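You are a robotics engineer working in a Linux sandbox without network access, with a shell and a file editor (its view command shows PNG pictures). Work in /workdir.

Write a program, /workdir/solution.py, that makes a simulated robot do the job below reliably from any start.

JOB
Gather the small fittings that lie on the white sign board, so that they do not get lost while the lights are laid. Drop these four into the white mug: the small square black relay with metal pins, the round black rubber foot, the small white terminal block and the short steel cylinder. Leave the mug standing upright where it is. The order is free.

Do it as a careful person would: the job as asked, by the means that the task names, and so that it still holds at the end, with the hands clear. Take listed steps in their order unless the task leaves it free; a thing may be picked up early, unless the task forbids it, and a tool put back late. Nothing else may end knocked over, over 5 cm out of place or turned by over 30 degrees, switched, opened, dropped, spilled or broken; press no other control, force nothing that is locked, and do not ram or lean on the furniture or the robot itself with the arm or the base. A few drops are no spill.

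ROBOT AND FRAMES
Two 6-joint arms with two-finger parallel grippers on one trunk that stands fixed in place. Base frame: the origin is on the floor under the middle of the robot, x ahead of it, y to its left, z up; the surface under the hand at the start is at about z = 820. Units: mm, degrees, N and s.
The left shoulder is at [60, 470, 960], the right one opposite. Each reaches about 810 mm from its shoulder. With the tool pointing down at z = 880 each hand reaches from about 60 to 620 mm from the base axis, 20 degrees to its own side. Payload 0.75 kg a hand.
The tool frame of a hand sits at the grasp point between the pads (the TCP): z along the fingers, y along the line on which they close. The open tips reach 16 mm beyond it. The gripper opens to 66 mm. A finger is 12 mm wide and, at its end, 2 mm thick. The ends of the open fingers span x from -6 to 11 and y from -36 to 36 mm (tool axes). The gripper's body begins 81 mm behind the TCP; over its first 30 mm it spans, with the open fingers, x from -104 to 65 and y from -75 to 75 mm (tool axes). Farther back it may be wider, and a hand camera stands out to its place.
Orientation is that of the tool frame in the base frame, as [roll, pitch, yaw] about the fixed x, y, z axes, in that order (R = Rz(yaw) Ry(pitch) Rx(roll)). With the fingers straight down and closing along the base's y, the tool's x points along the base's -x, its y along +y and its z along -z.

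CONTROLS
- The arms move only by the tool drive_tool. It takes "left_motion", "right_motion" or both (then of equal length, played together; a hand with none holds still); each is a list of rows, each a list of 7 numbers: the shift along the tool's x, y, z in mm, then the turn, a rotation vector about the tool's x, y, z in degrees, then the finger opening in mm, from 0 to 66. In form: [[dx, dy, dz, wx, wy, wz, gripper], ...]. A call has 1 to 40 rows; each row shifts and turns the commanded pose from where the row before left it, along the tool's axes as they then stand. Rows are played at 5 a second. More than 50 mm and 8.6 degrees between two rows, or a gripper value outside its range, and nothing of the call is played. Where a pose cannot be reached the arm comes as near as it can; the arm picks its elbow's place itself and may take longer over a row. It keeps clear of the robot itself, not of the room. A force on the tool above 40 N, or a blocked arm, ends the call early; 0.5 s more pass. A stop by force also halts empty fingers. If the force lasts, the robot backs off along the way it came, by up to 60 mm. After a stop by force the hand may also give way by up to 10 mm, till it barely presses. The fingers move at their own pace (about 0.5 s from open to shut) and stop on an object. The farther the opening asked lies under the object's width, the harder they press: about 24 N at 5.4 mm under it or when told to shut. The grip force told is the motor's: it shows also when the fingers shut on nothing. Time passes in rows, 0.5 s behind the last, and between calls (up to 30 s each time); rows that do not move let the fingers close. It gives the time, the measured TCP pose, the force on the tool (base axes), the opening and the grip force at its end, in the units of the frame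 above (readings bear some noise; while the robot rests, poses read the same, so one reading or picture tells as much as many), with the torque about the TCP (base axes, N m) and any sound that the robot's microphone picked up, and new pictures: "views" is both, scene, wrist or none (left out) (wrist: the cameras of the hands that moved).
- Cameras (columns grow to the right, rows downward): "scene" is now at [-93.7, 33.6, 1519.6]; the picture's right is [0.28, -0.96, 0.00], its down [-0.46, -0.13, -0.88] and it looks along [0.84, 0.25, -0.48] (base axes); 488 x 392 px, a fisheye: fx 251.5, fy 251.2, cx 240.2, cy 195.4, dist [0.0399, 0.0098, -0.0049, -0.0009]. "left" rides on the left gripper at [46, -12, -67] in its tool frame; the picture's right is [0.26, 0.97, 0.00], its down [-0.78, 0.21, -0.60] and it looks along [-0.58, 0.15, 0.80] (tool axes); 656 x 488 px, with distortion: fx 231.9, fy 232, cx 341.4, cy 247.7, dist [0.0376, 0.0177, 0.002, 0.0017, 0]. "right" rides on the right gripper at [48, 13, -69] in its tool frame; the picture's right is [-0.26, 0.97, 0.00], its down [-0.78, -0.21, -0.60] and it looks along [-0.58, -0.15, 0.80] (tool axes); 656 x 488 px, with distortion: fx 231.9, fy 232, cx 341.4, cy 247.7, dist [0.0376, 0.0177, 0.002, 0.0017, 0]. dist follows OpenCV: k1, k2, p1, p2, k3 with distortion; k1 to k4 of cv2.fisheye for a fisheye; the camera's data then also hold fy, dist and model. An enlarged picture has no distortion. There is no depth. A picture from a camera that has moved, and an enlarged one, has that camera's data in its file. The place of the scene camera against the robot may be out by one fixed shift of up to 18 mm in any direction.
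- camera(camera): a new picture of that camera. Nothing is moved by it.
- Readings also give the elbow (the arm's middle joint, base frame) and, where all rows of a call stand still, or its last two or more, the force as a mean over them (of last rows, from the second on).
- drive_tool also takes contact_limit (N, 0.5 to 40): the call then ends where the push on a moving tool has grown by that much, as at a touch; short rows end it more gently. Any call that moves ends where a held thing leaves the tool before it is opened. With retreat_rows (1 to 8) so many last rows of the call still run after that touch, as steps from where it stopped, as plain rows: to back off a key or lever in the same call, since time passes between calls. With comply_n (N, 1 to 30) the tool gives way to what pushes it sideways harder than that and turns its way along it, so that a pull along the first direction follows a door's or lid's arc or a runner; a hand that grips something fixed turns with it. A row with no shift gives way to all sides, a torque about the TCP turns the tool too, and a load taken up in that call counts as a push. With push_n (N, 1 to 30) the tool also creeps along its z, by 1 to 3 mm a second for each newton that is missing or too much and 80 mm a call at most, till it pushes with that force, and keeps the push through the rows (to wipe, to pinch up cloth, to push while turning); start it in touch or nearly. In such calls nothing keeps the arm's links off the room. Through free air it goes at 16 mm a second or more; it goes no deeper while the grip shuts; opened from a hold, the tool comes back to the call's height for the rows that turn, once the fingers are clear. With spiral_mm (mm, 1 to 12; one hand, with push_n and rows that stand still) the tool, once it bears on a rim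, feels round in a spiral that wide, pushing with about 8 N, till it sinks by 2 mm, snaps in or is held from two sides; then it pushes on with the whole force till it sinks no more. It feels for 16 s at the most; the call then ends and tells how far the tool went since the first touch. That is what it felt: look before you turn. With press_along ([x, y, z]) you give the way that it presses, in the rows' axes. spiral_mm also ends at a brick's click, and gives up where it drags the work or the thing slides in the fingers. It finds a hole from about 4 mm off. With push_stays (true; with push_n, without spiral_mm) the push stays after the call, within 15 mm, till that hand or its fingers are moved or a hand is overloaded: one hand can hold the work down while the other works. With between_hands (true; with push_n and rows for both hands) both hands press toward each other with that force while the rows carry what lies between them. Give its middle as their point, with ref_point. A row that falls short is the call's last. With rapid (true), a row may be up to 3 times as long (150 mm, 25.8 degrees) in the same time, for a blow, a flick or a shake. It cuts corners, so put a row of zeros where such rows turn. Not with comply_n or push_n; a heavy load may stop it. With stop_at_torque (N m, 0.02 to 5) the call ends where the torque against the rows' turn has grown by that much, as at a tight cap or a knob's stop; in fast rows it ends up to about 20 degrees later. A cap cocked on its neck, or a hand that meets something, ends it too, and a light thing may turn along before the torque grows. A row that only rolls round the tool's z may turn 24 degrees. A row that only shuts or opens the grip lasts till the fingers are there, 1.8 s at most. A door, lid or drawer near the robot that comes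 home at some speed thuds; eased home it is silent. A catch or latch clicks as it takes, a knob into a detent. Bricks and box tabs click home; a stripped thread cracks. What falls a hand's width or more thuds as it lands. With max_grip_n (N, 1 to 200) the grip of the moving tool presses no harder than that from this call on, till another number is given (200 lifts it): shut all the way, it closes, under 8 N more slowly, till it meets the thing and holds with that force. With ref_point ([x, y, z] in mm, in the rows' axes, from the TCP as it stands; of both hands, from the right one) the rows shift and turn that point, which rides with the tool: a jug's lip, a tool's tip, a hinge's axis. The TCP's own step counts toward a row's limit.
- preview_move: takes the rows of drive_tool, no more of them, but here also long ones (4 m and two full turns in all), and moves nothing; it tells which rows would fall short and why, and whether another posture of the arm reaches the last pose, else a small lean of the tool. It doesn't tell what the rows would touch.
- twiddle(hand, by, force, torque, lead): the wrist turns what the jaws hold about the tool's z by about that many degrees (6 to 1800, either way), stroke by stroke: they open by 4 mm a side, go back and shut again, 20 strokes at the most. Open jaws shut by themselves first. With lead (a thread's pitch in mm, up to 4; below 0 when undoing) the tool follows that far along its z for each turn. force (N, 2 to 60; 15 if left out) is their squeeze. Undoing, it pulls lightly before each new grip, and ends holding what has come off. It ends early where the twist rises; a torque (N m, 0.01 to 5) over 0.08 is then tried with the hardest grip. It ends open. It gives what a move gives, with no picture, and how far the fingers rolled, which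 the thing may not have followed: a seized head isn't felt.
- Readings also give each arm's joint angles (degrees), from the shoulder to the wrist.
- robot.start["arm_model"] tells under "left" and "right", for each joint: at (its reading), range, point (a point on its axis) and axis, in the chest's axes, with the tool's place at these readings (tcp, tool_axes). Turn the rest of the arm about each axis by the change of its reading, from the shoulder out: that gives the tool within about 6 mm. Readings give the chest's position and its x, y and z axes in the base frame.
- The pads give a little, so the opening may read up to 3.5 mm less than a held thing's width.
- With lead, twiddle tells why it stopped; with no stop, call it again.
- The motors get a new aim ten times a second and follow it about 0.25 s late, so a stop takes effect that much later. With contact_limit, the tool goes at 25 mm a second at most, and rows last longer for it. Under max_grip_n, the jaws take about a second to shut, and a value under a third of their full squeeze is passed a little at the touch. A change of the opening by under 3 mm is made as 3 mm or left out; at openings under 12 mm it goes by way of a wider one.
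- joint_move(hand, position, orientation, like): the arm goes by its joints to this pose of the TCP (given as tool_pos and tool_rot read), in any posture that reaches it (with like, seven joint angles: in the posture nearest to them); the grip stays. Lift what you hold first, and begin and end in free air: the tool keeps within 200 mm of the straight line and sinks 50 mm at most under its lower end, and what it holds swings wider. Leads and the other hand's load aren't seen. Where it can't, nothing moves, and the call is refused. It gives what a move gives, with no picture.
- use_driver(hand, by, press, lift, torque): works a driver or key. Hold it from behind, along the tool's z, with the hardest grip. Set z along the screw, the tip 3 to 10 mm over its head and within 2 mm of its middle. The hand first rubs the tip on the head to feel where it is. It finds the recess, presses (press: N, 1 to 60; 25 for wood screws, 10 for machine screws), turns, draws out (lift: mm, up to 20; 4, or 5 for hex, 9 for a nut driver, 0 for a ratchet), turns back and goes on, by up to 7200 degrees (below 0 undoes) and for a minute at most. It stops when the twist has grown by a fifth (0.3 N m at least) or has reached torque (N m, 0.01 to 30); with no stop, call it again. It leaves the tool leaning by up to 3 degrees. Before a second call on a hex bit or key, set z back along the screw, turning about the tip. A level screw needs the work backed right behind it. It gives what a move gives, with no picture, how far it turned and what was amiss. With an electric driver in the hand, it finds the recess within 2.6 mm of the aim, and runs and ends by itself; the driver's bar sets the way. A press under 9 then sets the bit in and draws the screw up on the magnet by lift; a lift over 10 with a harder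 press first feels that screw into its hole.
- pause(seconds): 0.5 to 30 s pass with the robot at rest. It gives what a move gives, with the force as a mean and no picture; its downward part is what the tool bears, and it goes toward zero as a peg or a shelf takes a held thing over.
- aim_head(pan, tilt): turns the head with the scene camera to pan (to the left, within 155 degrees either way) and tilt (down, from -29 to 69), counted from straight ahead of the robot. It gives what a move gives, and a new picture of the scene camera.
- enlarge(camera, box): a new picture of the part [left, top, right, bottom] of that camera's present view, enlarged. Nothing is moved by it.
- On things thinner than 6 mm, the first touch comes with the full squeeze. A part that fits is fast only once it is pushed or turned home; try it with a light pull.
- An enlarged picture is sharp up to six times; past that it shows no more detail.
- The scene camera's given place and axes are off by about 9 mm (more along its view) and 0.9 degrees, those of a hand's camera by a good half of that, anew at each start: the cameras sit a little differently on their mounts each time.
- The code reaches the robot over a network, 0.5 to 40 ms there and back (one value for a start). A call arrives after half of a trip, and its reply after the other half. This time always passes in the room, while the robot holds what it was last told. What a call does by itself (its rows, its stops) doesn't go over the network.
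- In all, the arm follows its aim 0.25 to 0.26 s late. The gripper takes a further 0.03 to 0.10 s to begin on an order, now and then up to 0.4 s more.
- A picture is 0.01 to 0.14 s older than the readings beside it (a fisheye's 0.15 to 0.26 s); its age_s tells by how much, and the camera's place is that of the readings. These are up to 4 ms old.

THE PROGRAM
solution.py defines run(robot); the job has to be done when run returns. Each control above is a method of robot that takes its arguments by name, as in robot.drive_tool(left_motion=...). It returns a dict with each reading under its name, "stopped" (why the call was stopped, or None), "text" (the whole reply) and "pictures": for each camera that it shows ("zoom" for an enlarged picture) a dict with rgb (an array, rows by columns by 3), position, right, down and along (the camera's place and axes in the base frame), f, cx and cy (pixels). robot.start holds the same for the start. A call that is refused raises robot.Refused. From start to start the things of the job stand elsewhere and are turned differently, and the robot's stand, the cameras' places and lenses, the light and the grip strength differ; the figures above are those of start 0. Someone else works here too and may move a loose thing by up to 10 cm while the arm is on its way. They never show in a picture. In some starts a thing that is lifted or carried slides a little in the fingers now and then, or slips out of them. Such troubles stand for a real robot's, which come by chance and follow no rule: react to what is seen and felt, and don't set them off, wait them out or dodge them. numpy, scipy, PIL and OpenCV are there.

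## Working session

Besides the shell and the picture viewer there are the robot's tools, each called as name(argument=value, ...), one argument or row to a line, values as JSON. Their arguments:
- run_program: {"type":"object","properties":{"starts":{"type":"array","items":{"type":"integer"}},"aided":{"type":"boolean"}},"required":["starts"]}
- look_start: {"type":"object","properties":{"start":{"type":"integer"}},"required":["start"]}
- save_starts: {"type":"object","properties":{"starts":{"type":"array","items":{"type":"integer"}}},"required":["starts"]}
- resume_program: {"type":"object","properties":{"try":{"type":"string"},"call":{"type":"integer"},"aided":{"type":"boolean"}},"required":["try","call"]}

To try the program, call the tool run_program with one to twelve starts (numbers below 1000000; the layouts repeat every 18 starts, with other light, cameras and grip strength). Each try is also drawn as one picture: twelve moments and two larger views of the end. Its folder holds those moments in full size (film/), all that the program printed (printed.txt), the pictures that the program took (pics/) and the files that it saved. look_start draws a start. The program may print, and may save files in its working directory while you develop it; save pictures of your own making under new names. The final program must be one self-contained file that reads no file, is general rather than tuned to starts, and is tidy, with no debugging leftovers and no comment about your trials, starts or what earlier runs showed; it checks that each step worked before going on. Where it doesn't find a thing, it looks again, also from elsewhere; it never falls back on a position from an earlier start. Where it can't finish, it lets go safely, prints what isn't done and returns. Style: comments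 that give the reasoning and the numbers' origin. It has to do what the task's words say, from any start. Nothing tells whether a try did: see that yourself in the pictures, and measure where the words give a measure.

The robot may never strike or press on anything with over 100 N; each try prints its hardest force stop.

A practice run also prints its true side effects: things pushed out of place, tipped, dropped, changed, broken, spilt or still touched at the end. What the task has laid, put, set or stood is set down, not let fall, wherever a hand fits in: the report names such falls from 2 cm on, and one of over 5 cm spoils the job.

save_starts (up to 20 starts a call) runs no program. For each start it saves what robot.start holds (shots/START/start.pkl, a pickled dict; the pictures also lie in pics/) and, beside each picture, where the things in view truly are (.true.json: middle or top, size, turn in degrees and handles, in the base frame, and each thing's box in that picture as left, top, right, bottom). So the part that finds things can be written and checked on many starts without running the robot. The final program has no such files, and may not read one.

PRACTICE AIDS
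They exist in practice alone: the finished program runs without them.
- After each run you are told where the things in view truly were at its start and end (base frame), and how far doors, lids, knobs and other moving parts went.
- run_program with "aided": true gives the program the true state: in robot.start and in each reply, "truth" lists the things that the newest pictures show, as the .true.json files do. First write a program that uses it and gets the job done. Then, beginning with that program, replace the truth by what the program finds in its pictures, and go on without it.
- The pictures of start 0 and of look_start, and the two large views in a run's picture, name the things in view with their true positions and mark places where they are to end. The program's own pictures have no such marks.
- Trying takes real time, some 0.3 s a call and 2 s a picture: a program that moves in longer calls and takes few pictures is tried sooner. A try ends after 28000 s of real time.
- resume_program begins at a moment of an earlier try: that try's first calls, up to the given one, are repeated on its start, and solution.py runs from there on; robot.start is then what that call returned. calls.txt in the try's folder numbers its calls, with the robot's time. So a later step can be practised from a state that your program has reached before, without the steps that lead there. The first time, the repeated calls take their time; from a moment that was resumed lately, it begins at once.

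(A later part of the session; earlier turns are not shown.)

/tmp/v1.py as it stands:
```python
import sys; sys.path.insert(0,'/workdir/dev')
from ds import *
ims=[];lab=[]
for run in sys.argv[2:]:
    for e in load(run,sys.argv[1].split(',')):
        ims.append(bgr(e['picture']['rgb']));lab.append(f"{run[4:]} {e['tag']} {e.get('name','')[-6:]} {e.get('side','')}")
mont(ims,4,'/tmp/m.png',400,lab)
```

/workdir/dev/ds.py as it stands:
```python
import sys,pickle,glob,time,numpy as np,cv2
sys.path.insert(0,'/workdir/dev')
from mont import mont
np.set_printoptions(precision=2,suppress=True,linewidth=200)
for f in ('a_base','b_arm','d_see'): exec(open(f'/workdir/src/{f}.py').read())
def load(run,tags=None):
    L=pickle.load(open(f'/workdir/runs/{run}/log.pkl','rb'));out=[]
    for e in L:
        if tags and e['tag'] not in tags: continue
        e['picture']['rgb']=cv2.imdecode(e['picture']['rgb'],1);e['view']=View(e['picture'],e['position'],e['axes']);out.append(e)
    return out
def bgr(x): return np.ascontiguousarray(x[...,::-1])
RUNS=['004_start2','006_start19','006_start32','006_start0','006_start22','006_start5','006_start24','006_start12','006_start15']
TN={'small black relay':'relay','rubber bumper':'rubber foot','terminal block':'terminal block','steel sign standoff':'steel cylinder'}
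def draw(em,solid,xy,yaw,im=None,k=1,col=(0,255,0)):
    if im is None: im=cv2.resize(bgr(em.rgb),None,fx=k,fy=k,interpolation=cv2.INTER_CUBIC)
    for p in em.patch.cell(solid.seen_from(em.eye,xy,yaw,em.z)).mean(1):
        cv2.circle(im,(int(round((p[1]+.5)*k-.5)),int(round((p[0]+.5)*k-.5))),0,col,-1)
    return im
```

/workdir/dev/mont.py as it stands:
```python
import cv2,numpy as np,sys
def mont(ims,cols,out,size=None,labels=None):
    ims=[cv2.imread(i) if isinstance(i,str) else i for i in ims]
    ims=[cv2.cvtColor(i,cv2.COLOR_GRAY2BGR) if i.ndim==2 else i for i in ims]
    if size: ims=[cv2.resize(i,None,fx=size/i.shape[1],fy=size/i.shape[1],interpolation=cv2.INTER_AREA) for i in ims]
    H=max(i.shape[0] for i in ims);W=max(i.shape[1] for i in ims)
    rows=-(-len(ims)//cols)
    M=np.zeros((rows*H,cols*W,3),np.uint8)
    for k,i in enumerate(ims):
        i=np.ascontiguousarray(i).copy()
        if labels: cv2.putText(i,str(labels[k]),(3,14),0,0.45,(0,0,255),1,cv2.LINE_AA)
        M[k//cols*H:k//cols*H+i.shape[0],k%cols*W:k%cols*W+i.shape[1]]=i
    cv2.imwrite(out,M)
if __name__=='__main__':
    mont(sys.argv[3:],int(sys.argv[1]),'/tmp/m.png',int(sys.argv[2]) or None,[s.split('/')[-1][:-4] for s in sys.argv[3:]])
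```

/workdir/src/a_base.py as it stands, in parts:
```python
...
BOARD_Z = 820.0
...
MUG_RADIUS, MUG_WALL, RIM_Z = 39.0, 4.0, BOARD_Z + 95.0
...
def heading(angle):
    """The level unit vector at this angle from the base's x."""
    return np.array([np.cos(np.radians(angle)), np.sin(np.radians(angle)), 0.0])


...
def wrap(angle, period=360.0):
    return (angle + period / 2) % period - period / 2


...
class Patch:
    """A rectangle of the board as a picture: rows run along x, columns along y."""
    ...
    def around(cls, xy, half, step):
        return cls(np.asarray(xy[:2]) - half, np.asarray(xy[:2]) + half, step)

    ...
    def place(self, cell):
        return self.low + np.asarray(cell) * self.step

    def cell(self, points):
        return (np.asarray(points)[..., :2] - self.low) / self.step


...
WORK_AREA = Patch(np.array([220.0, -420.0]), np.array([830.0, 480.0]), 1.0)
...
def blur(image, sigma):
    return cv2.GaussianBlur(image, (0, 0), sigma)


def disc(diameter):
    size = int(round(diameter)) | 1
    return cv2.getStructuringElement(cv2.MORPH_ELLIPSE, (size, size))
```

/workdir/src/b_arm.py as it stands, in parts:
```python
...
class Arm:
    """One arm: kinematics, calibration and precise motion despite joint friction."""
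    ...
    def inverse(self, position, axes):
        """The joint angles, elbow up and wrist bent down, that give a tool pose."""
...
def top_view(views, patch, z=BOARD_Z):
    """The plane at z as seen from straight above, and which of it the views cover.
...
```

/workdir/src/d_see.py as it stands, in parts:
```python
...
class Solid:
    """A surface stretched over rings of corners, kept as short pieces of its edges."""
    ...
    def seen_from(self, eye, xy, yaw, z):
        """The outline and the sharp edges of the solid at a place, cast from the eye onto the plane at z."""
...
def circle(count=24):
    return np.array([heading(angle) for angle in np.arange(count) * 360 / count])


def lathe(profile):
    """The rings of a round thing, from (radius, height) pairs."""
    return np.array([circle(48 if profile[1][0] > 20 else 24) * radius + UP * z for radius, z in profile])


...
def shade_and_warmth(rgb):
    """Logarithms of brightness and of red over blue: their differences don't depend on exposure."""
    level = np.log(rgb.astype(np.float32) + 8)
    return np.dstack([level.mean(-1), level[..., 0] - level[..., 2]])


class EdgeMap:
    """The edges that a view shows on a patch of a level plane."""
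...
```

View /tmp/m.png

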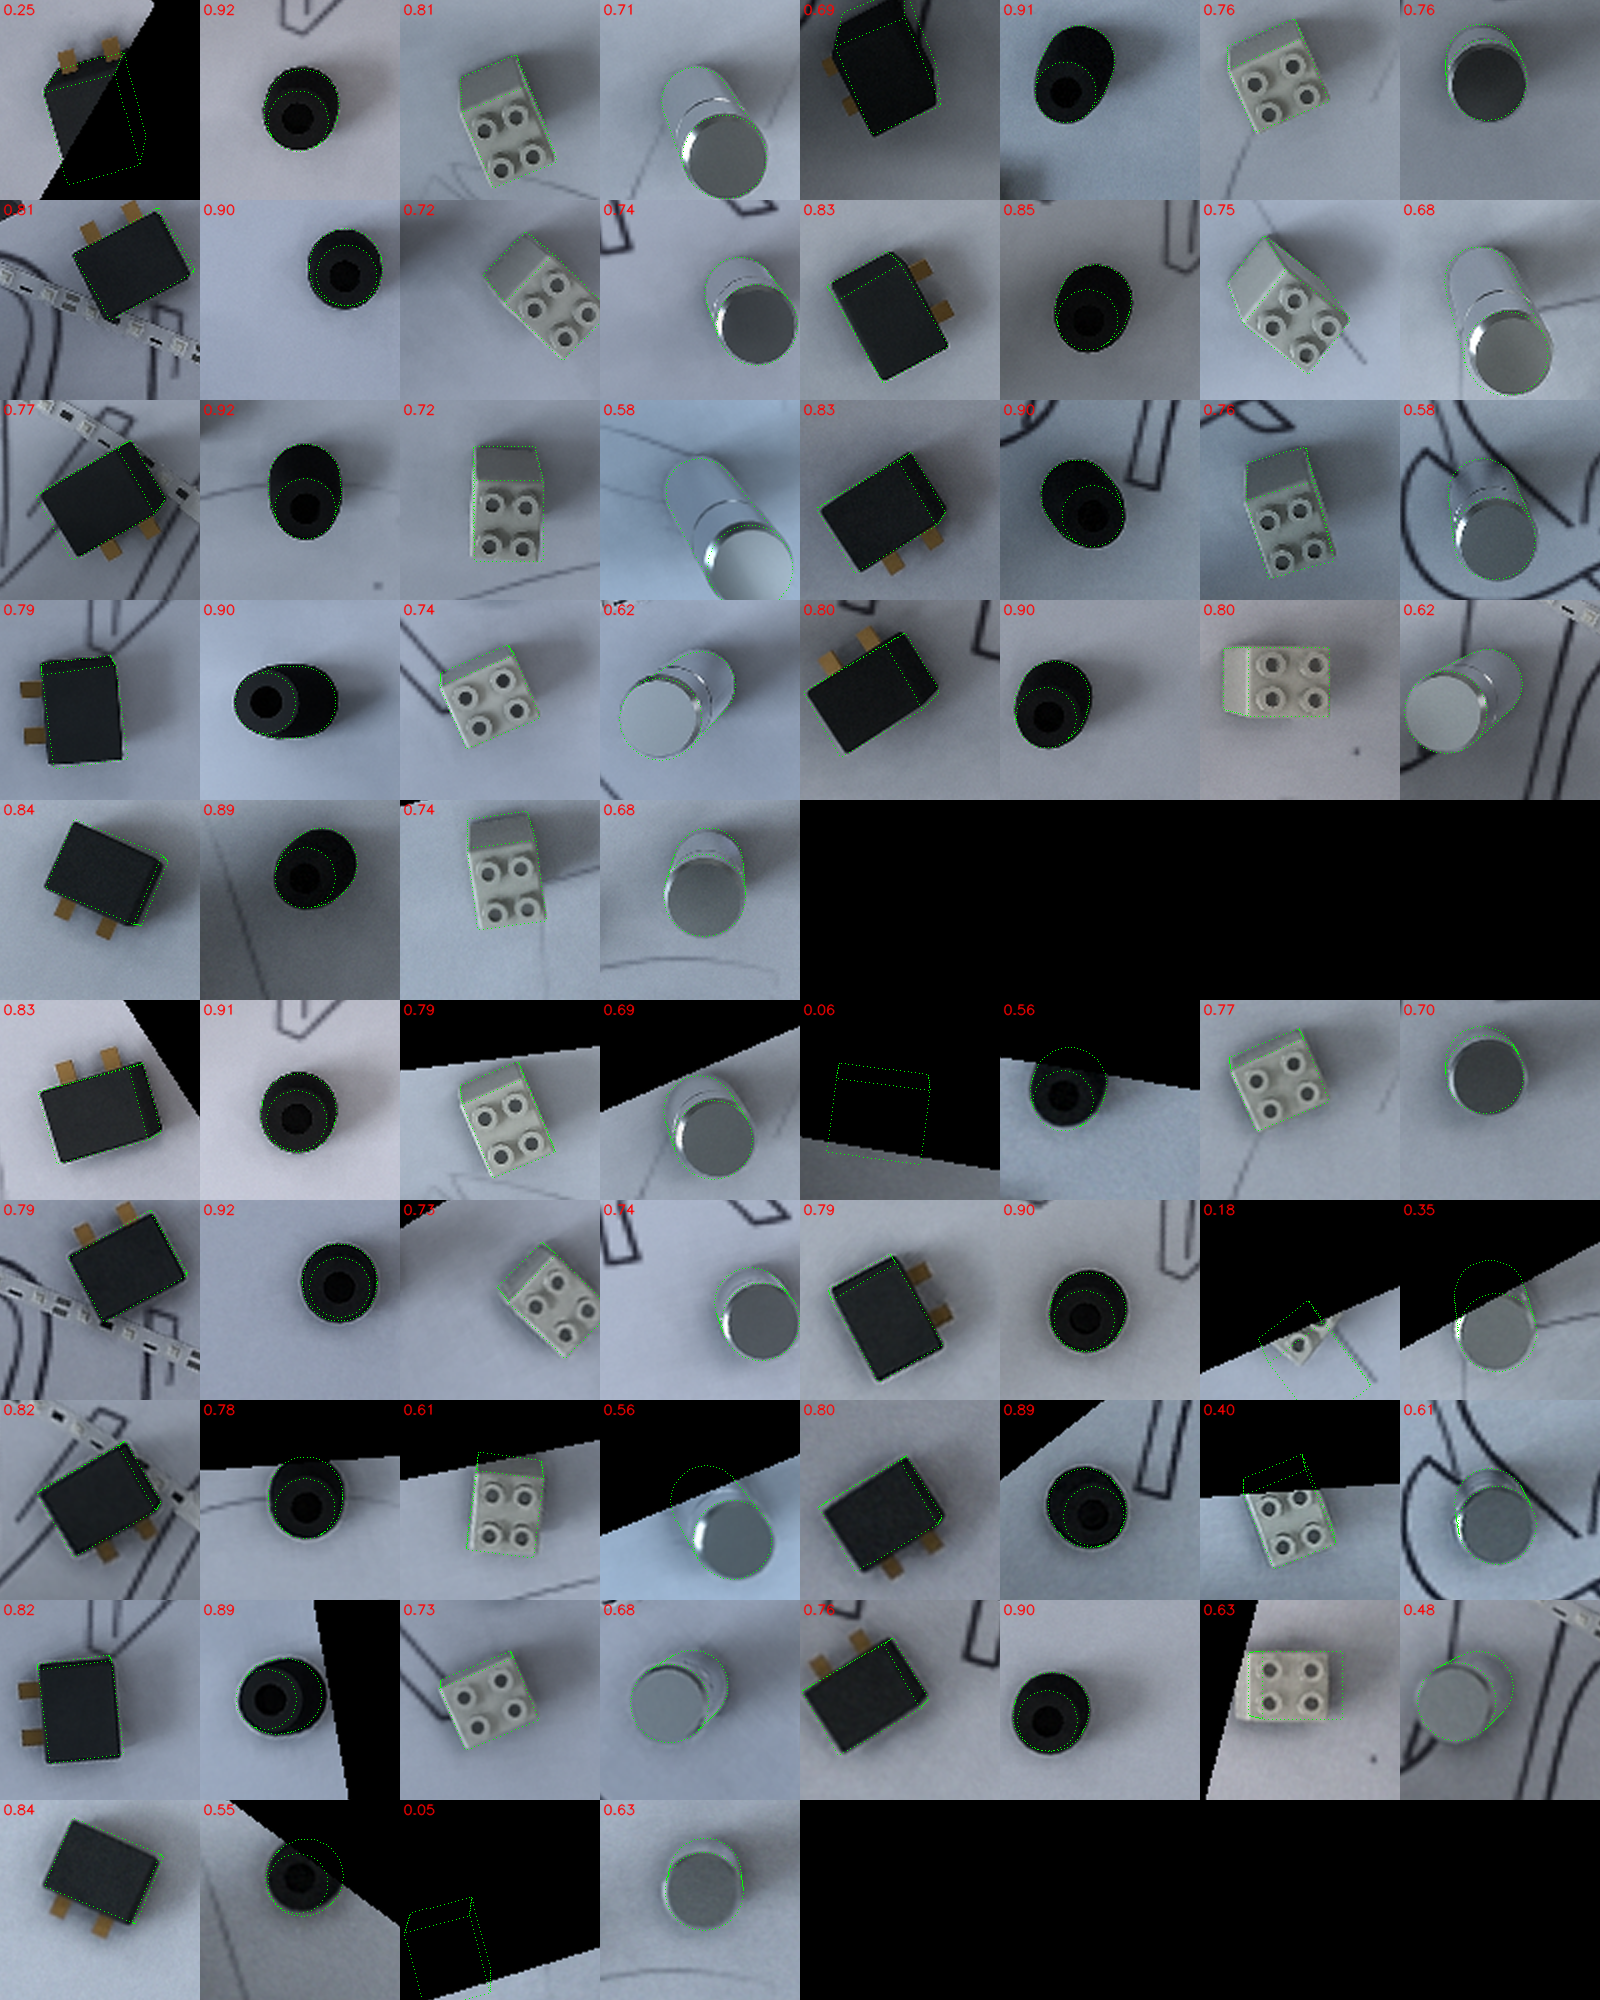

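```bash
cd /workdir; cat > /tmp/t2.py <<'E'
import sys; sys.path.insert(0,'/workdir/dev')
from ds import *
def sal(rgb,inside):
    fine=shade_and_warmth(cv2.medianBlur(rgb,7));broad=shade_and_warmth(cv2.medianBlur(rgb,51))
    d=np.abs(fine-broad);s=np.minimum(np.hypot(d[...,0],3*d[...,1]),.4)*inside
    return blur(s,5)-blur(s,16),s
ims=[]
for run in RUNS:
    E=load(run,['survey']);T=E[0]['truth'];views=[e['view'] for e in E]
    rgb,ins=top_view(views,WORK_AREA,BOARD_Z+8)
    S,s=sal(rgb,ins)
    pk=np.argwhere((S==cv2.dilate(S,disc(25)))&(S>0.01));v=S[tuple(pk.T)];o=np.argsort(-v);pk=WORK_AREA.place(pk[o]);v=v[o]
    out=[]
    for n in TN:
        if n in T:
            d=np.linalg.norm(pk-T[n]['centre'][:2],axis=1);i=d.argmin();out.append(f'{TN[n][:5]} #{i} v{v[i]:.3f} d{d[i]:.0f}')
    print(run,len(pk),out)
    ims.append(np.clip(s/.4*255,0,255).astype(np.uint8)[::-1,::-1])
mont(ims[:6],3,'/tmp/m.png',600)
E
python3 /tmp/t2.py
```

```text
004_start2 123 ['relay #7 v0.186 d10', 'rubbe #0 v0.249 d4', 'termi #2 v0.215 d8', 'steel #1 v0.223 d12']
006_start19 110 ['relay #2 v0.217 d6', 'rubbe #0 v0.241 d16', 'termi #3 v0.214 d10', 'steel #1 v0.222 d6']
006_start32 108 ['relay #6 v0.203 d15', 'rubbe #0 v0.247 d19', 'termi #4 v0.206 d21', 'steel #1 v0.222 d13']
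006_start0 115 ['relay #4 v0.208 d4', 'rubbe #0 v0.253 d7', 'termi #2 v0.211 d12', 'steel #1 v0.212 d9']
006_start22 122 ['relay #3 v0.198 d0', 'rubbe #0 v0.241 d5', 'termi #2 v0.218 d9', 'steel #1 v0.222 d11']
006_start5 131 ['relay #1 v0.213 d7', 'rubbe #0 v0.245 d4', 'termi #3 v0.196 d6', 'steel #15 v0.161 d9']
006_start24 117 ['relay #0 v0.210 d9', 'rubbe #34 v0.120 d6', 'termi #2 v0.192 d9', 'steel #29 v0.130 d13']
006_start12 107 ['relay #1 v0.219 d10', 'rubbe #0 v0.247 d16', 'termi #2 v0.218 d14', 'steel #16 v0.154 d7']
006_start15 102 ['relay #3 v0.210 d10', 'rubbe #0 v0.257 d13', 'termi #1 v0.223 d17', 'steel #2 v0.216 d3']
```

View /tmp/m.png

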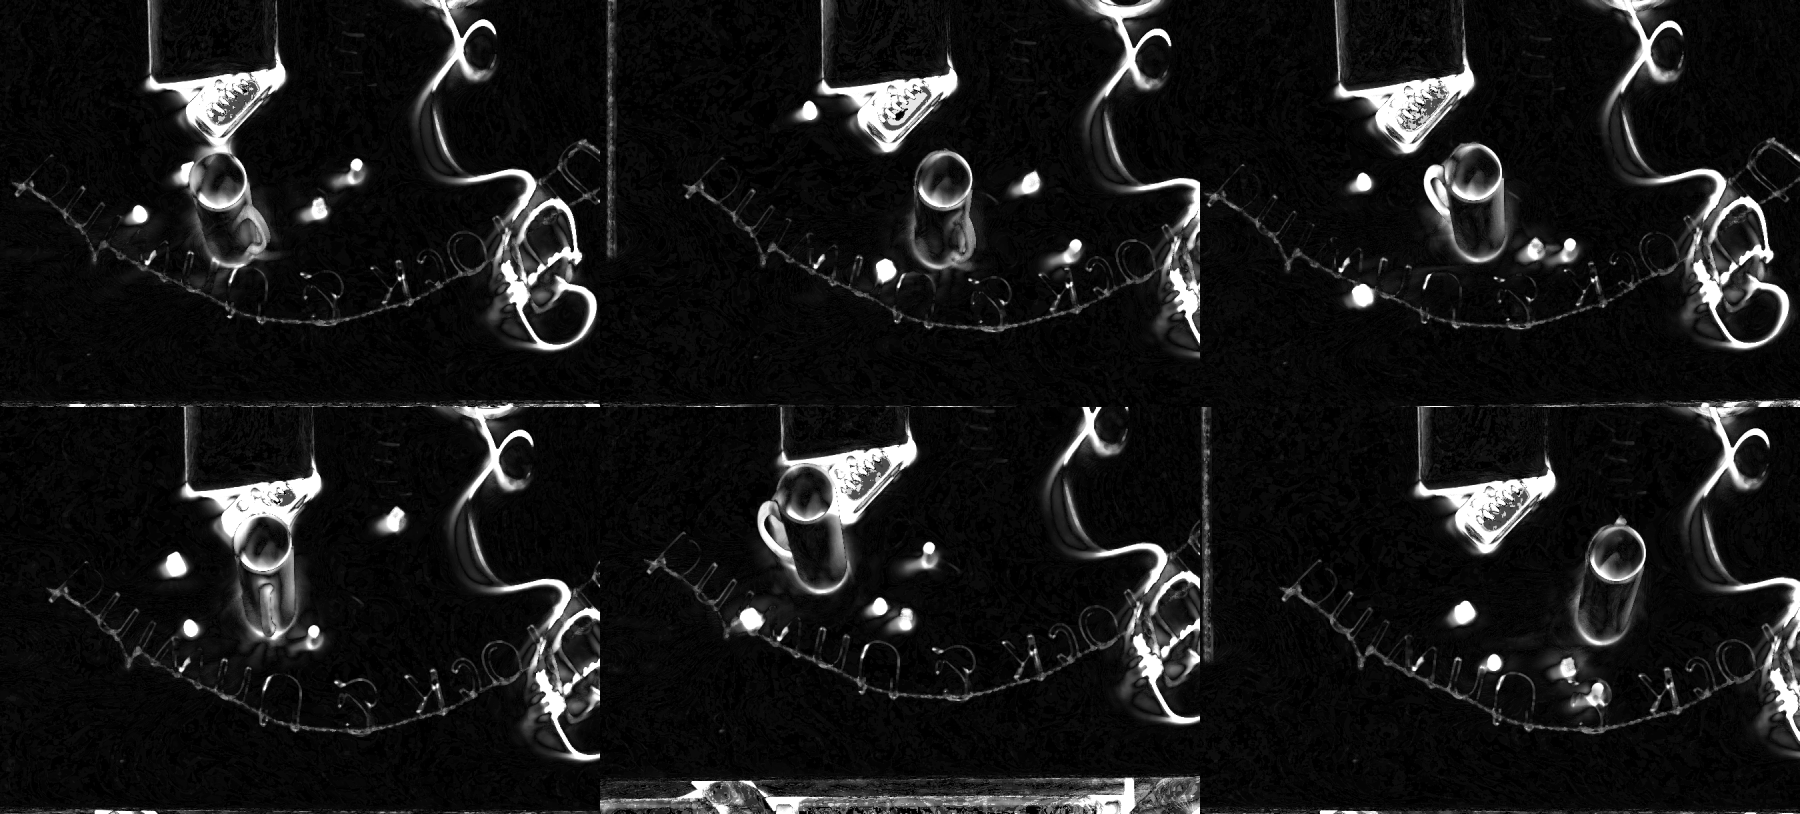

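```bash
cd /workdir; cat > /tmp/t3.py <<'E'
import sys; sys.path.insert(0,'/workdir/dev')
from ds import *
def sal(rgb,inside):
    fine=shade_and_warmth(cv2.medianBlur(rgb,7));broad=shade_and_warmth(cv2.medianBlur(rgb,51))
    d=np.abs(fine-broad);s=np.minimum(np.hypot(d[...,0],3*d[...,1]),.4)*inside
    return blur(s,5)-blur(s,16),s
def colours(em,s,xy,yaw):
    hull=cv2.convexHull(em.patch.cell(s.seen_from(em.eye,xy,yaw,em.z)).reshape(-1,2)[:,::-1].round().astype(np.int32))
    m=cv2.fillConvexPoly(np.zeros(em.rgb.shape[:2],np.uint8),hull,1)
    inn=cv2.erode(m,disc(3/em.patch.step))>0;ring=(cv2.dilate(m,disc(14/em.patch.step))>cv2.dilate(m,disc(4/em.patch.step)))&em.inside
    if not ring.any(): return np.zeros(6)
    r=np.median(em.tones[ring],0);d=em.tones[inn]-r
    return np.r_[np.median(d,0),d.mean(0),r]
out=[]
for run in RUNS[int(sys.argv[1])::2]:
    E=load(run,['survey']);T=E[0]['truth'];views=[e['view'] for e in E]
    rgb,ins=top_view(views,WORK_AREA,BOARD_Z+8);board=np.median(shade_and_warmth(rgb)[ins],0)
    S,s=sal(rgb,ins)
    pk=np.argwhere((S==cv2.dilate(S,disc(25)))&(S>0.07));v=S[tuple(pk.T)];pk=WORK_AREA.place(pk)
    for c,vv in zip(pk,v):
        em=EdgeMap(views,Patch.around(c,45,.5),BOARD_Z+8)
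        for nm,SS in FITTINGS.items():
            for i,sh in enumerate(SS):
                sc,xy,yaw=max(em.fit(sh,sh.yaws,c,14),key=lambda r:r[0])
                near=[TN[n] for n in TN if n in T and np.linalg.norm(xy-T[n]['centre'][:2])<24]
                col=colours(em,sh,xy,yaw);col[4:]-=board
                out.append(dict(run=run,c=c,v=vv,name=nm,i=i,sc=sc,xy=xy,near=near,col=col,im=draw(em,sh,xy,yaw)[30:-30,30:-30]))
    for e in load(run,['hover']):
        c=np.array(e['truth'][e['name']]['centre'][:2]);em=EdgeMap([e['view']],Patch.around(c,45,.5),BOARD_Z+8);sh=FITTINGS[TN[e['name']]][0]
        sc,xy,yaw=max(em.fit(sh,sh.yaws,c,16),key=lambda r:r[0])
        out.append(dict(run=run,hover=1,name=TN[e['name']],i=0,sc=sc,xy=xy,near=[TN[e['name']]],col=colours(em,sh,xy,yaw)))
pickle.dump(out,open(f'/tmp/fp{sys.argv[1]}.pkl','wb'))
E
export OMP_NUM_THREADS=1; time (python3 /tmp/t3.py 0 & python3 /tmp/t3.py 1; wait)
cat > /tmp/t4.py <<'E'
import sys; sys.path.insert(0,'/workdir/dev')
from ds import *
O=sum([pickle.load(open(f'/tmp/fp{i}.pkl','rb')) for i in (0,1)],[])
for nm in FITTINGS:
  for hv in (None,1):
    a=np.array([np.r_[o['sc'],o['col']] for o in O if o['name']==nm and o['i']==0 and nm in o['near'] and o['sc']>.5 and o.get('hover')==hv])
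    print(nm,hv,len(a),a.min(0),a.max(0))
ims=[];lab=[]
for nm in FITTINGS:
  for up in (1,0):
    F=[o for o in O if o['name']==nm and (o['i']==0)==up and not o['near'] and o['col'][4]>-.6 and ((o['col'][0]<-.7)==(nm in('relay','rubber foot')))]
    F.sort(key=lambda o:-o['sc'])
    for o in (F+F[:1]*12)[:12]: ims.append(o['im']);lab.append(f"{o['sc']:.2f} {o['col'][0]:.1f} {o['col'][1]:.2f}")
mont(ims,12,'/tmp/m.png',130,lab)
E
python3 /tmp/t4.py
```

```text
relay None 8 [ 0.7  -1.39 -0.06 -1.49 -0.07 -0.28  0.  ] [ 0.77 -1.32 -0.03 -1.39  0.01 -0.06  0.03]
relay 1 8 [ 0.69 -1.51 -0.05 -1.49 -0.05  4.47 -0.19] [ 0.84 -1.29 -0.02 -1.29 -0.03  5.01 -0.12]
rubber foot None 8 [ 0.85 -2.08 -0.03 -2.08 -0.02 -0.31 -0.  ] [ 0.94 -1.81 -0.   -1.91 -0.01 -0.04  0.03]
rubber foot 1 9 [ 0.85 -2.35 -0.   -2.1   0.01  4.6  -0.22] [ 0.92 -1.77  0.03 -1.84  0.03  5.15 -0.08]
terminal block None 9 [ 0.65 -0.34  0.11 -0.35  0.1  -0.14 -0.01] [ 0.73 -0.2   0.12 -0.2   0.11  0.02  0.  ]
terminal block 1 9 [ 0.72 -0.44  0.1  -0.39  0.1   4.79 -0.23] [ 0.81 -0.05  0.12 -0.11  0.11  5.15 -0.06]
steel cylinder None 14 [ 0.56 -0.41 -0.01 -0.36 -0.01 -0.29 -0.01] [ 0.71 -0.25  0.01 -0.19  0.   -0.01  0.01]
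steel cylinder 1 9 [ 0.58 -0.95  0.01 -0.83  0.01  4.67 -0.28] [ 0.76  0.29  0.04  0.21  0.03  5.15 -0.11]
real	2m43.758s
user	4m34.204s
sys	0m2.329s
```

View /tmp/m.png

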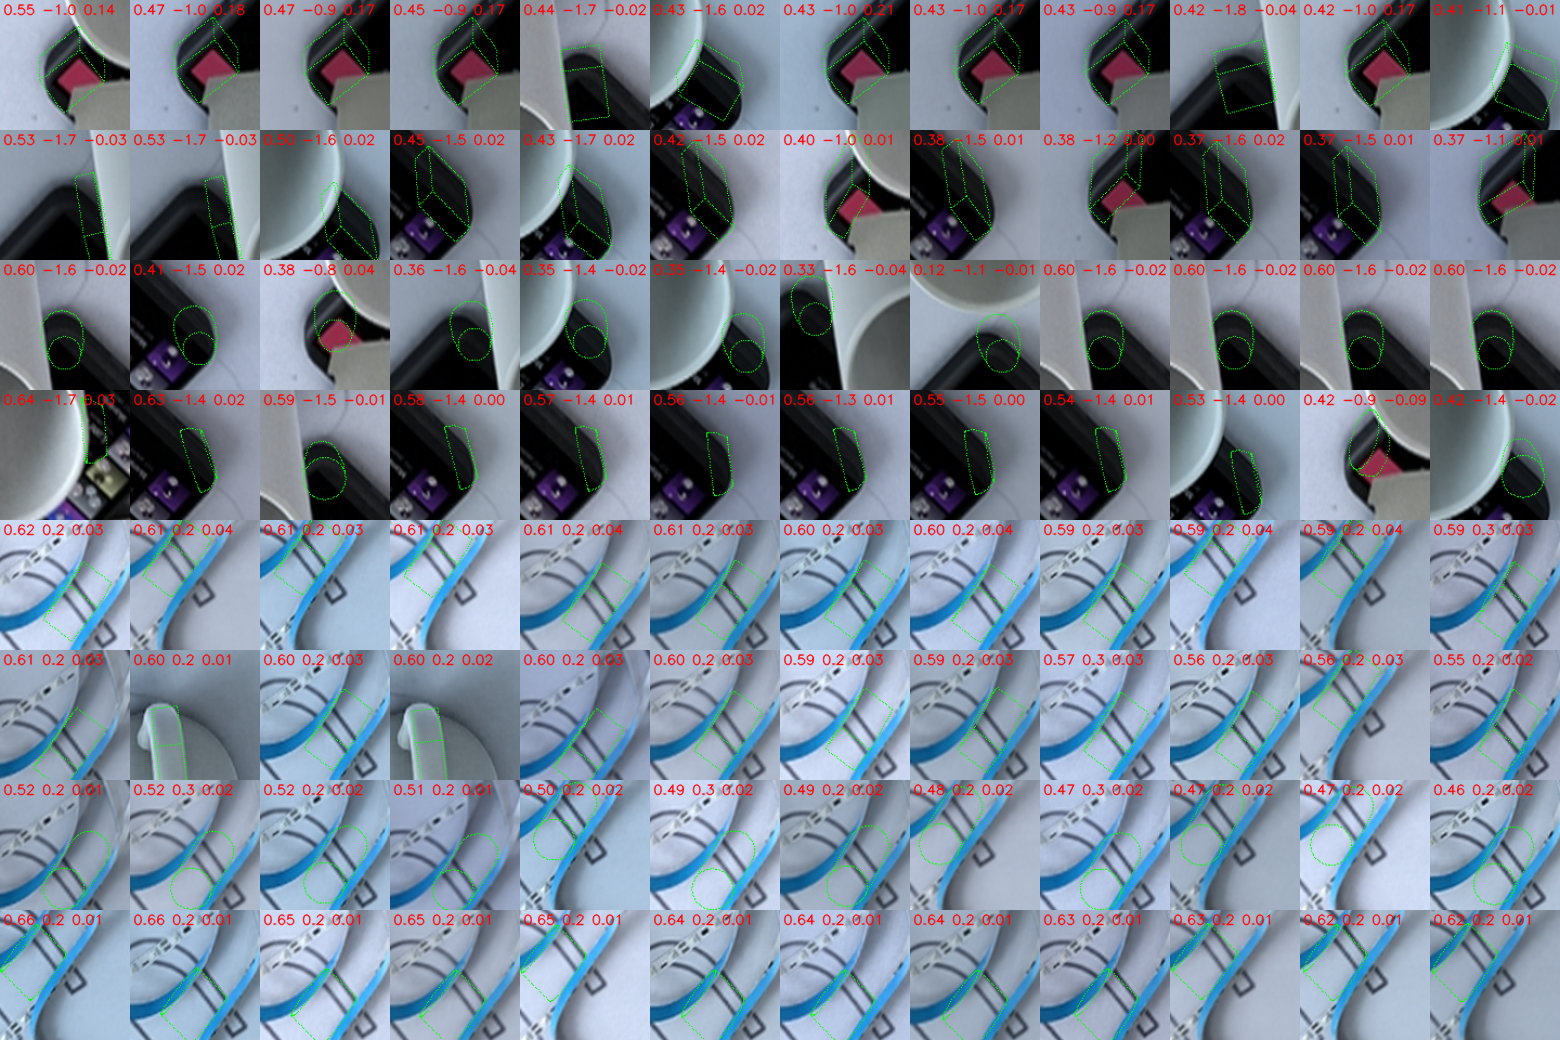

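```bash
cd /workdir; cat > /tmp/t5.py <<'E'
import sys; sys.path.insert(0,'/workdir/dev')
from ds import *
RIM=Solid(lathe([(39,94),(39,95),(35,95),(35,94)]))
def tube(path,half_w,half_t):
    path=np.array([(r,0,z) for r,z in path],float);t=np.gradient(path,axis=0);t/=np.linalg.norm(t,axis=1,keepdims=True)
    out=np.cross(t,[0,1,0]);c=circle(12)
    return path[:,None]+c[None,:,:1]*out[:,None]*half_t+c[None,:,1:2]*np.array([0,1,0])*half_w
HANDLE=Solid(tube([(39,12),(51,18),(62,28),(70,42),(72,58),(67,72),(58,80),(48,81),(39,76)],6,4))
ims=[];lab=[]
for run in RUNS:
    E=load(run);T=E[0]['truth'];views=[e['view'] for e in E if e['tag']=='survey']
    m=T['mug'];hy=m['yaw'];c=np.array(m['centre'][:2])-19*heading(hy)[:2]
    t0=time.time();em=EdgeMap(views,WORK_AREA,RIM_Z,sigma=1.0)
    sc,xy,_=em.fit(RIM,[0],(WORK_AREA.low+WORK_AREA.high)/2,450)[0]
    print(run,f'{sc:.2f}',xy-c,round(time.time()-t0,1),end='')
    for e in E:
        if e['tag'] in('headmug','overmug'):
            em=EdgeMap([e['view']],Patch.around(xy,160,.5),RIM_Z)
            s2,p2,_=em.fit(RIM,[0],xy,110)[0];print(f" |{e['tag'][0]} {s2:.2f} {(p2-xy).round().astype(int)}",end='')
            if len(ims)<32: ims.append(draw(em,RIM,p2,0)[200:-200,200:-200]);lab.append(f'{s2:.2f}')
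    print()
    yaws=np.arange(0,360,5.);tot=0;txt=''
    for vs in [views]+[[e['view']] for e in E if e['tag']=='cal']:
        em=EdgeMap(vs,Patch.around(xy,150,1),BOARD_Z+60,sigma=1)
        s=np.array([r[0] for r in em.fit(HANDLE,yaws,xy,3)]);tot=tot+s;txt+=f' {s.max():.2f}@{wrap(yaws[s.argmax()]-hy):.0f}'
    far=np.abs(wrap(yaws-hy))>25
    print('    handle',txt,' SUM',f'{tot.max():.2f}@{wrap(yaws[tot.argmax()]-hy):.0f} next {tot[far].max():.2f}')
mont(ims,8,'/tmp/m.png',200,lab)
E
python3 /tmp/t5.py
```

```text
004_start2 0.79 [-1.18 -1.36] 1.3 |o 0.72 [4 0] |h 0.78 [ 0 -1] |o 0.58 [4 0] |h 0.78 [ 0 -1]
    handle  0.51@6 0.75@6 0.55@6 0.53@1 0.47@1 0.67@1 0.61@6 0.85@-9 0.39@-169 0.69@1 0.63@1  SUM 6.06@1 next 1.99
006_start19 0.82 [-7.38 -5.18] 1.1 |o 0.77 [4 2] |h 0.82 [0 0] |o 0.68 [3 1] |h 0.81 [0 1] |o 0.82 [3 1] |h 0.82 [ 0 -1]
    handle  0.49@-1 0.70@-1 0.41@-1 0.73@-1 0.73@-1 0.73@-1 0.59@4 0.41@-1 0.51@-1 0.66@-1 0.54@-1  SUM 6.50@-1 next 1.54
006_start32 0.80 [-5.82 10.97] 1.1 |o 0.62 [ 3 -2] |h 0.76 [1 0] |o 0.70 [4 5] |h 0.71 [0 0] |o 0.66 [5 5] |h 0.78 [0 0]
    handle  0.65@-1 0.70@-1 0.68@-1 0.64@-1 0.54@-1 0.69@-1 0.30@129 0.49@9 0.32@-56 0.27@-146 0.28@-56  SUM 4.65@-1 next 1.65
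006_start0 0.82 [-1.   -3.33] 1.2 |o 0.66 [3 0] |h 0.78 [1 1] |o 0.82 [3 0] |h 0.81 [1 1] |o 0.63 [3 0] |h 0.68 [1 0]
    handle  0.57@-1 0.47@-1 0.68@-1 0.49@-1 0.71@-1 0.46@-1 0.57@4 0.57@-1 0.46@-1 0.65@-1 0.59@-1  SUM 6.14@-1 next 2.10
006_start22 0.80 [-2.99  0.99] 1.0 |o 0.81 [3 2] |h 0.78 [1 0] |o 0.83 [3 2] |h 0.77 [1 0] |o 0.80 [3 2] |h 0.79 [1 0]
    handle  0.70@-3 0.65@-3 0.48@102 0.31@-123 0.45@-118 0.49@72 0.49@2 0.67@2 0.52@2 0.27@137 0.61@-3  SUM 5.00@-3 next 2.24
006_start5 0.79 [ 1.77 -4.99] 1.0 |o 0.59 [2 2] |h 0.66 [1 0] |o 0.66 [2 2] |h 0.82 [1 0] |o 0.68 [2 2] |h 0.81 [1 0]
    handle  0.22@-156 0.62@4 0.36@-91 0.61@-1 0.78@-1 0.62@-1 0.36@-1 0.42@-1 0.31@44 0.28@24 0.46@49  SUM 3.97@-1 next 2.08
006_start24 0.77 [ 0.25 -6.23] 1.1 |o 0.53 [ 2 -1] |h 0.71 [-1  0] |o 0.56 [2 0] |h 0.68 [-1  1] |o 0.54 [1 4] |h 0.67 [-1  1] |o 0.53 [-1  1] |h 0.76 [-2  0]
    handle  0.21@-14 0.26@11 0.39@31 0.15@-39 0.62@1 0.26@51 0.54@1 0.70@-124 0.55@6 0.50@1 0.57@6  SUM 3.91@1 next 1.70
006_start12 0.79 [-5.06 -7.68] 1.3 |o 0.79 [ 3 -2] |h 0.74 [-1  0] |o 0.85 [ 4 -2] |h 0.80 [0 1] |o 0.62 [5 4] |h 0.78 [0 0] |o 0.85 [ 3 -2] |h 0.80 [0 1]
    handle  0.18@31 0.65@1 0.33@16 0.55@-4 0.74@-4 0.57@-4 0.49@-4 0.25@51 0.30@-4 0.52@6 0.39@1  SUM 4.34@1 next 1.25
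006_start15 0.80 [-10.   1.] 0.9 |o 0.61 [5 0] |h 0.78 [1 0] |o 0.57 [4 1] |h 0.78 [1 0] |o 0.51 [5 0] |h 0.78 [1 0]
    handle  0.30@40 0.36@0 0.37@30 0.31@20 0.42@-20 0.35@130 0.61@0 0.34@-15 0.32@-10 0.65@0 0.47@0  SUM 3.32@0 next 2.25
```

View /tmp/m.png

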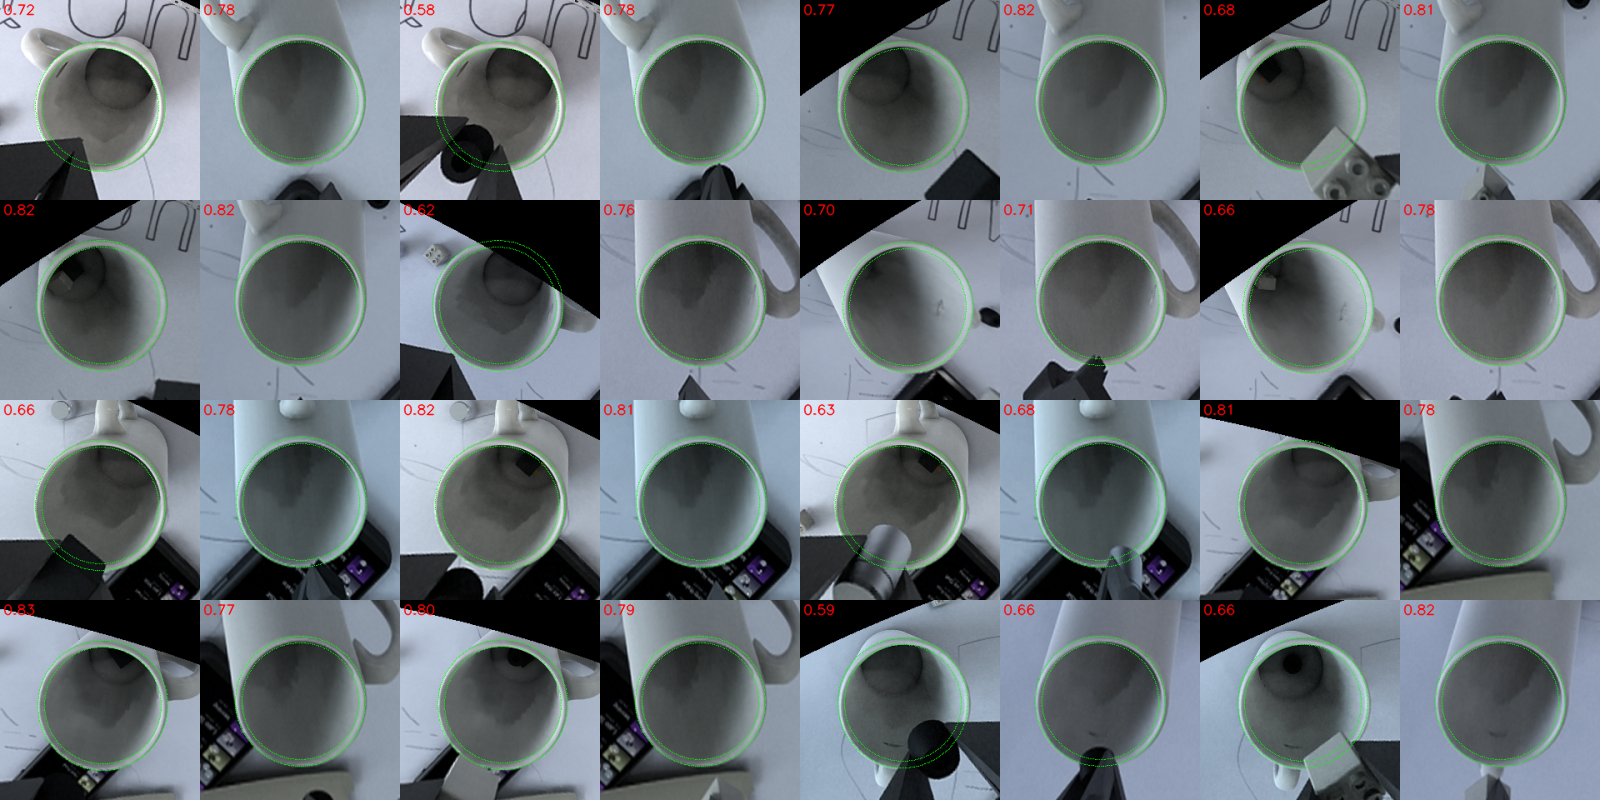

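```bash
cd /workdir; cat > /tmp/t6.py <<'E'
import sys; sys.path.insert(0,'/workdir/dev')
from ds import *
from types import SimpleNamespace as NS
st=pickle.load(open('/workdir/shots/0/start.pkl','rb'))
arms={s:Arm(NS(start=st),s) for s in('left','right')}
print(arms['left'].hand_length)
for run in RUNS[1:]:
    for e in load(run,['low']):
        a=arms[e['side']];p,A=e['tool'];w=p-a.hand_length*A[:,2]
        print(run[4:],e['name'][-7:],e['side'],p.round(),'stretch',round(np.linalg.norm(w-a.shoulder)),a.inverse(p,A).round(),end='\n')
E
python3 /tmp/t6.py; python3 /tmp/v1.py low 006_start15; cat runs/006_start15/calls.txt | sed -n 75,100p
```

```text
199.7287410515984
start19 k relay right [428.  57. 837.] stretch 563 [ 65.  54.  54. -42.  54.  77.]
start19  bumper left [671. 177. 836.] stretch 564 [26. 54. 54.  0. 38. -0.]
start19 l block right [ 567. -165.  840.] stretch 545 [32. 46. 63. -2. 57.  6.]
start19 tandoff right [ 462. -228.  840.] stretch 476 [31. 31. 88.  0. 61. -1.]
start32 k relay left [400. 230. 835.] stretch 424 [ 35.  24. 102.  -0.  54. -28.]
start32  bumper left [572. 222. 841.] stretch 556 [26. 47. 58.  0. 69. -0.]
start32 l block right [458. -36. 837.] stretch 508 [48. 40. 77. -1. 38.  2.]
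start32 tandoff right [455. -86. 841.] stretch 540 [45. 43. 65. -1. 66. 16.]
start0 k relay left [595. 220. 838.] stretch 566 [ 29.  51.  53. -14.  68.  61.]
start0  bumper left [499. 200. 837.] stretch 486 [32. 34. 84. -0. 52.  0.]
start0 l block right [ 664. -115.  840.] stretch 577 [ 28.  58.  47.  13.  37. -21.]
start0 tandoff left [481.  10. 841.] stretch 577 [ 57.  57.  47. -36.  68.  81.]
start22 k relay left [514. 259. 835.] stretch 466 [ 21.  31.  91.  13.  48. -46.]
start22  bumper left [531.  57. 836.] stretch 544 [ 47.  48.  63. -24.  46.  48.]
start22 l block left [512.  19. 839.] stretch 569 [ 52.  54.  52. -26.  56.  58.]
start22 tandoff right [607. -19. 842.] stretch 580 [40. 59. 45.  0. 36. -0.]
start5 k relay left [521.  87. 838.] stretch 555 [ 38.  48.  58.   6.  60. -21.]
start5  bumper right [445.  41. 838.] stretch 557 [53. 50. 57.  0. 47. -0.]
start5 l block right [439. -74. 838.] stretch 463 [ 52.  33.  91. -29.  33.  53.]
start5 tandoff right [ 397. -113.  840.] stretch 448 [48. 28. 96. -6. 43. 21.]
start24 k relay left [506. 266. 836.] stretch 496 [25. 35. 81. -0. 63. 29.]
start24  bumper left [570. 106. 839.] stretch 580 [ 26.  58.  45.  36.  68. -81.]
start24 l block right [427. -73. 835.] stretch 545 [47. 45. 63.  0. 71. 22.]
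start24 tandoff left [388. -65. 839.] stretch 565 [58. 51. 54.  0. 56. -0.]
start12 k relay left [464. 119. 837.] stretch 473 [ 39.  33.  88.   9.  40. -23.]
start12  bumper left [607. 258. 836.] stretch 556 [21. 48. 58.  0. 64. -0.]
start12 l block right [505. -73. 839.] stretch 549 [ 35.  48.  61.  24.  59. -67.]
start12 tandoff left [409.  96. 841.] stretch 468 [ 45.  31.  90.   6.  45. -20.]
start15 k relay left [358. 197. 834.] stretch 411 [ 43.  22. 106.  -0.  52. -73.]
start15  bumper left [524. 126. 836.] stretch 501 [ 34.  38.  80.  12.  39. -26.]
start15 l block left [485.  -6. 835.] stretch 570 [ 57.  55.  51. -34.  58.  71.]
start15 tandoff left [462.  66. 842.] stretch 531 [ 48.  42.  69. -10.  57.  37.]
75 94.2 s drive_tool
76 95.5 s drive_tool
77 96.6 s drive_tool
78 98.2 s drive_tool
79 100.8 s drive_tool
80 100.8 s enlarge
81 103.0 s drive_tool
82 104.1 s drive_tool
83 105.1 s drive_tool
84 106.0 s drive_tool
85 106.0 s enlarge
86 108.0 s drive_tool
87 108.0 s enlarge
88 109.4 s drive_tool
89 112.4 s drive_tool
90 113.3 s drive_tool
91 114.0 s joint_move
92 116.2 s drive_tool
93 116.3 s enlarge
94 118.5 s drive_tool
95 118.5 s enlarge
96 120.5 s drive_tool
97 120.5 s enlarge
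98 121.7 s drive_tool
99 124.4 s drive_tool
100 126.1 s drive_tool
```

View /tmp/m.png

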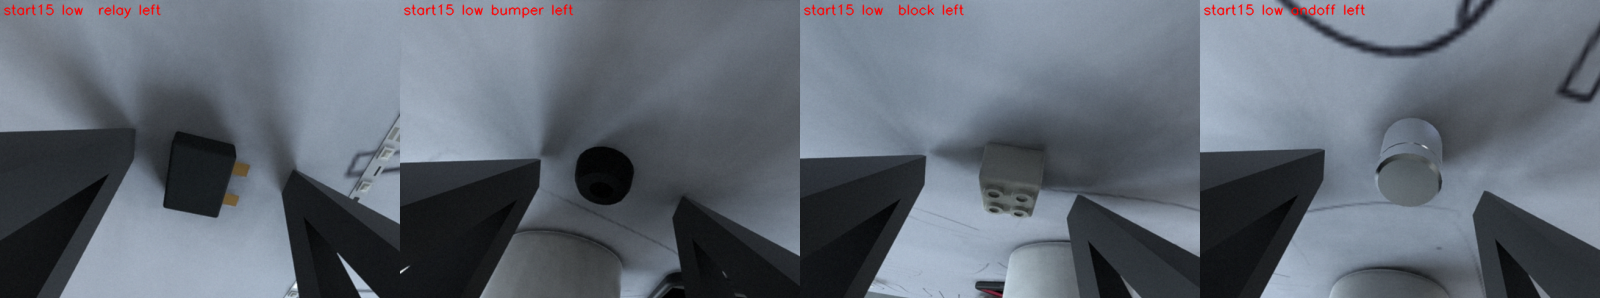

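```bash
cd /workdir; cat > /tmp/t7.py <<'E'
import sys; sys.path.insert(0,'/workdir/dev')
from ds import *
ims=[]
for run in ['006_start32','006_start22','006_start15','006_start0']:
    E=load(run,['survey']);views=[e['view'] for e in E]
    rgb,ins=top_view(views,WORK_AREA)
    t=shade_and_warmth(cv2.morphologyEx(rgb,cv2.MORPH_CLOSE,disc(5)))
    b=np.median(t[ins],0);t=blur(t-b,1)
    raw=blur(shade_and_warmth(rgb)-b,1)
    m=(np.abs(t[...,1])>.05)|(t[...,0]<-.7)
    im=bgr(rgb);im[m]=im[m]*.5+np.array([0,0,127])
    ims+=[im[::-1,::-1],np.clip(128+t[...,1]*1000,0,255).astype(np.uint8)[::-1,::-1]]
mont(ims,4,'/tmp/m.png',480)
mont(ims[:4],2,'/tmp/m.png',None)
E
python3 /tmp/t7.py
```

```text
(no output)
```

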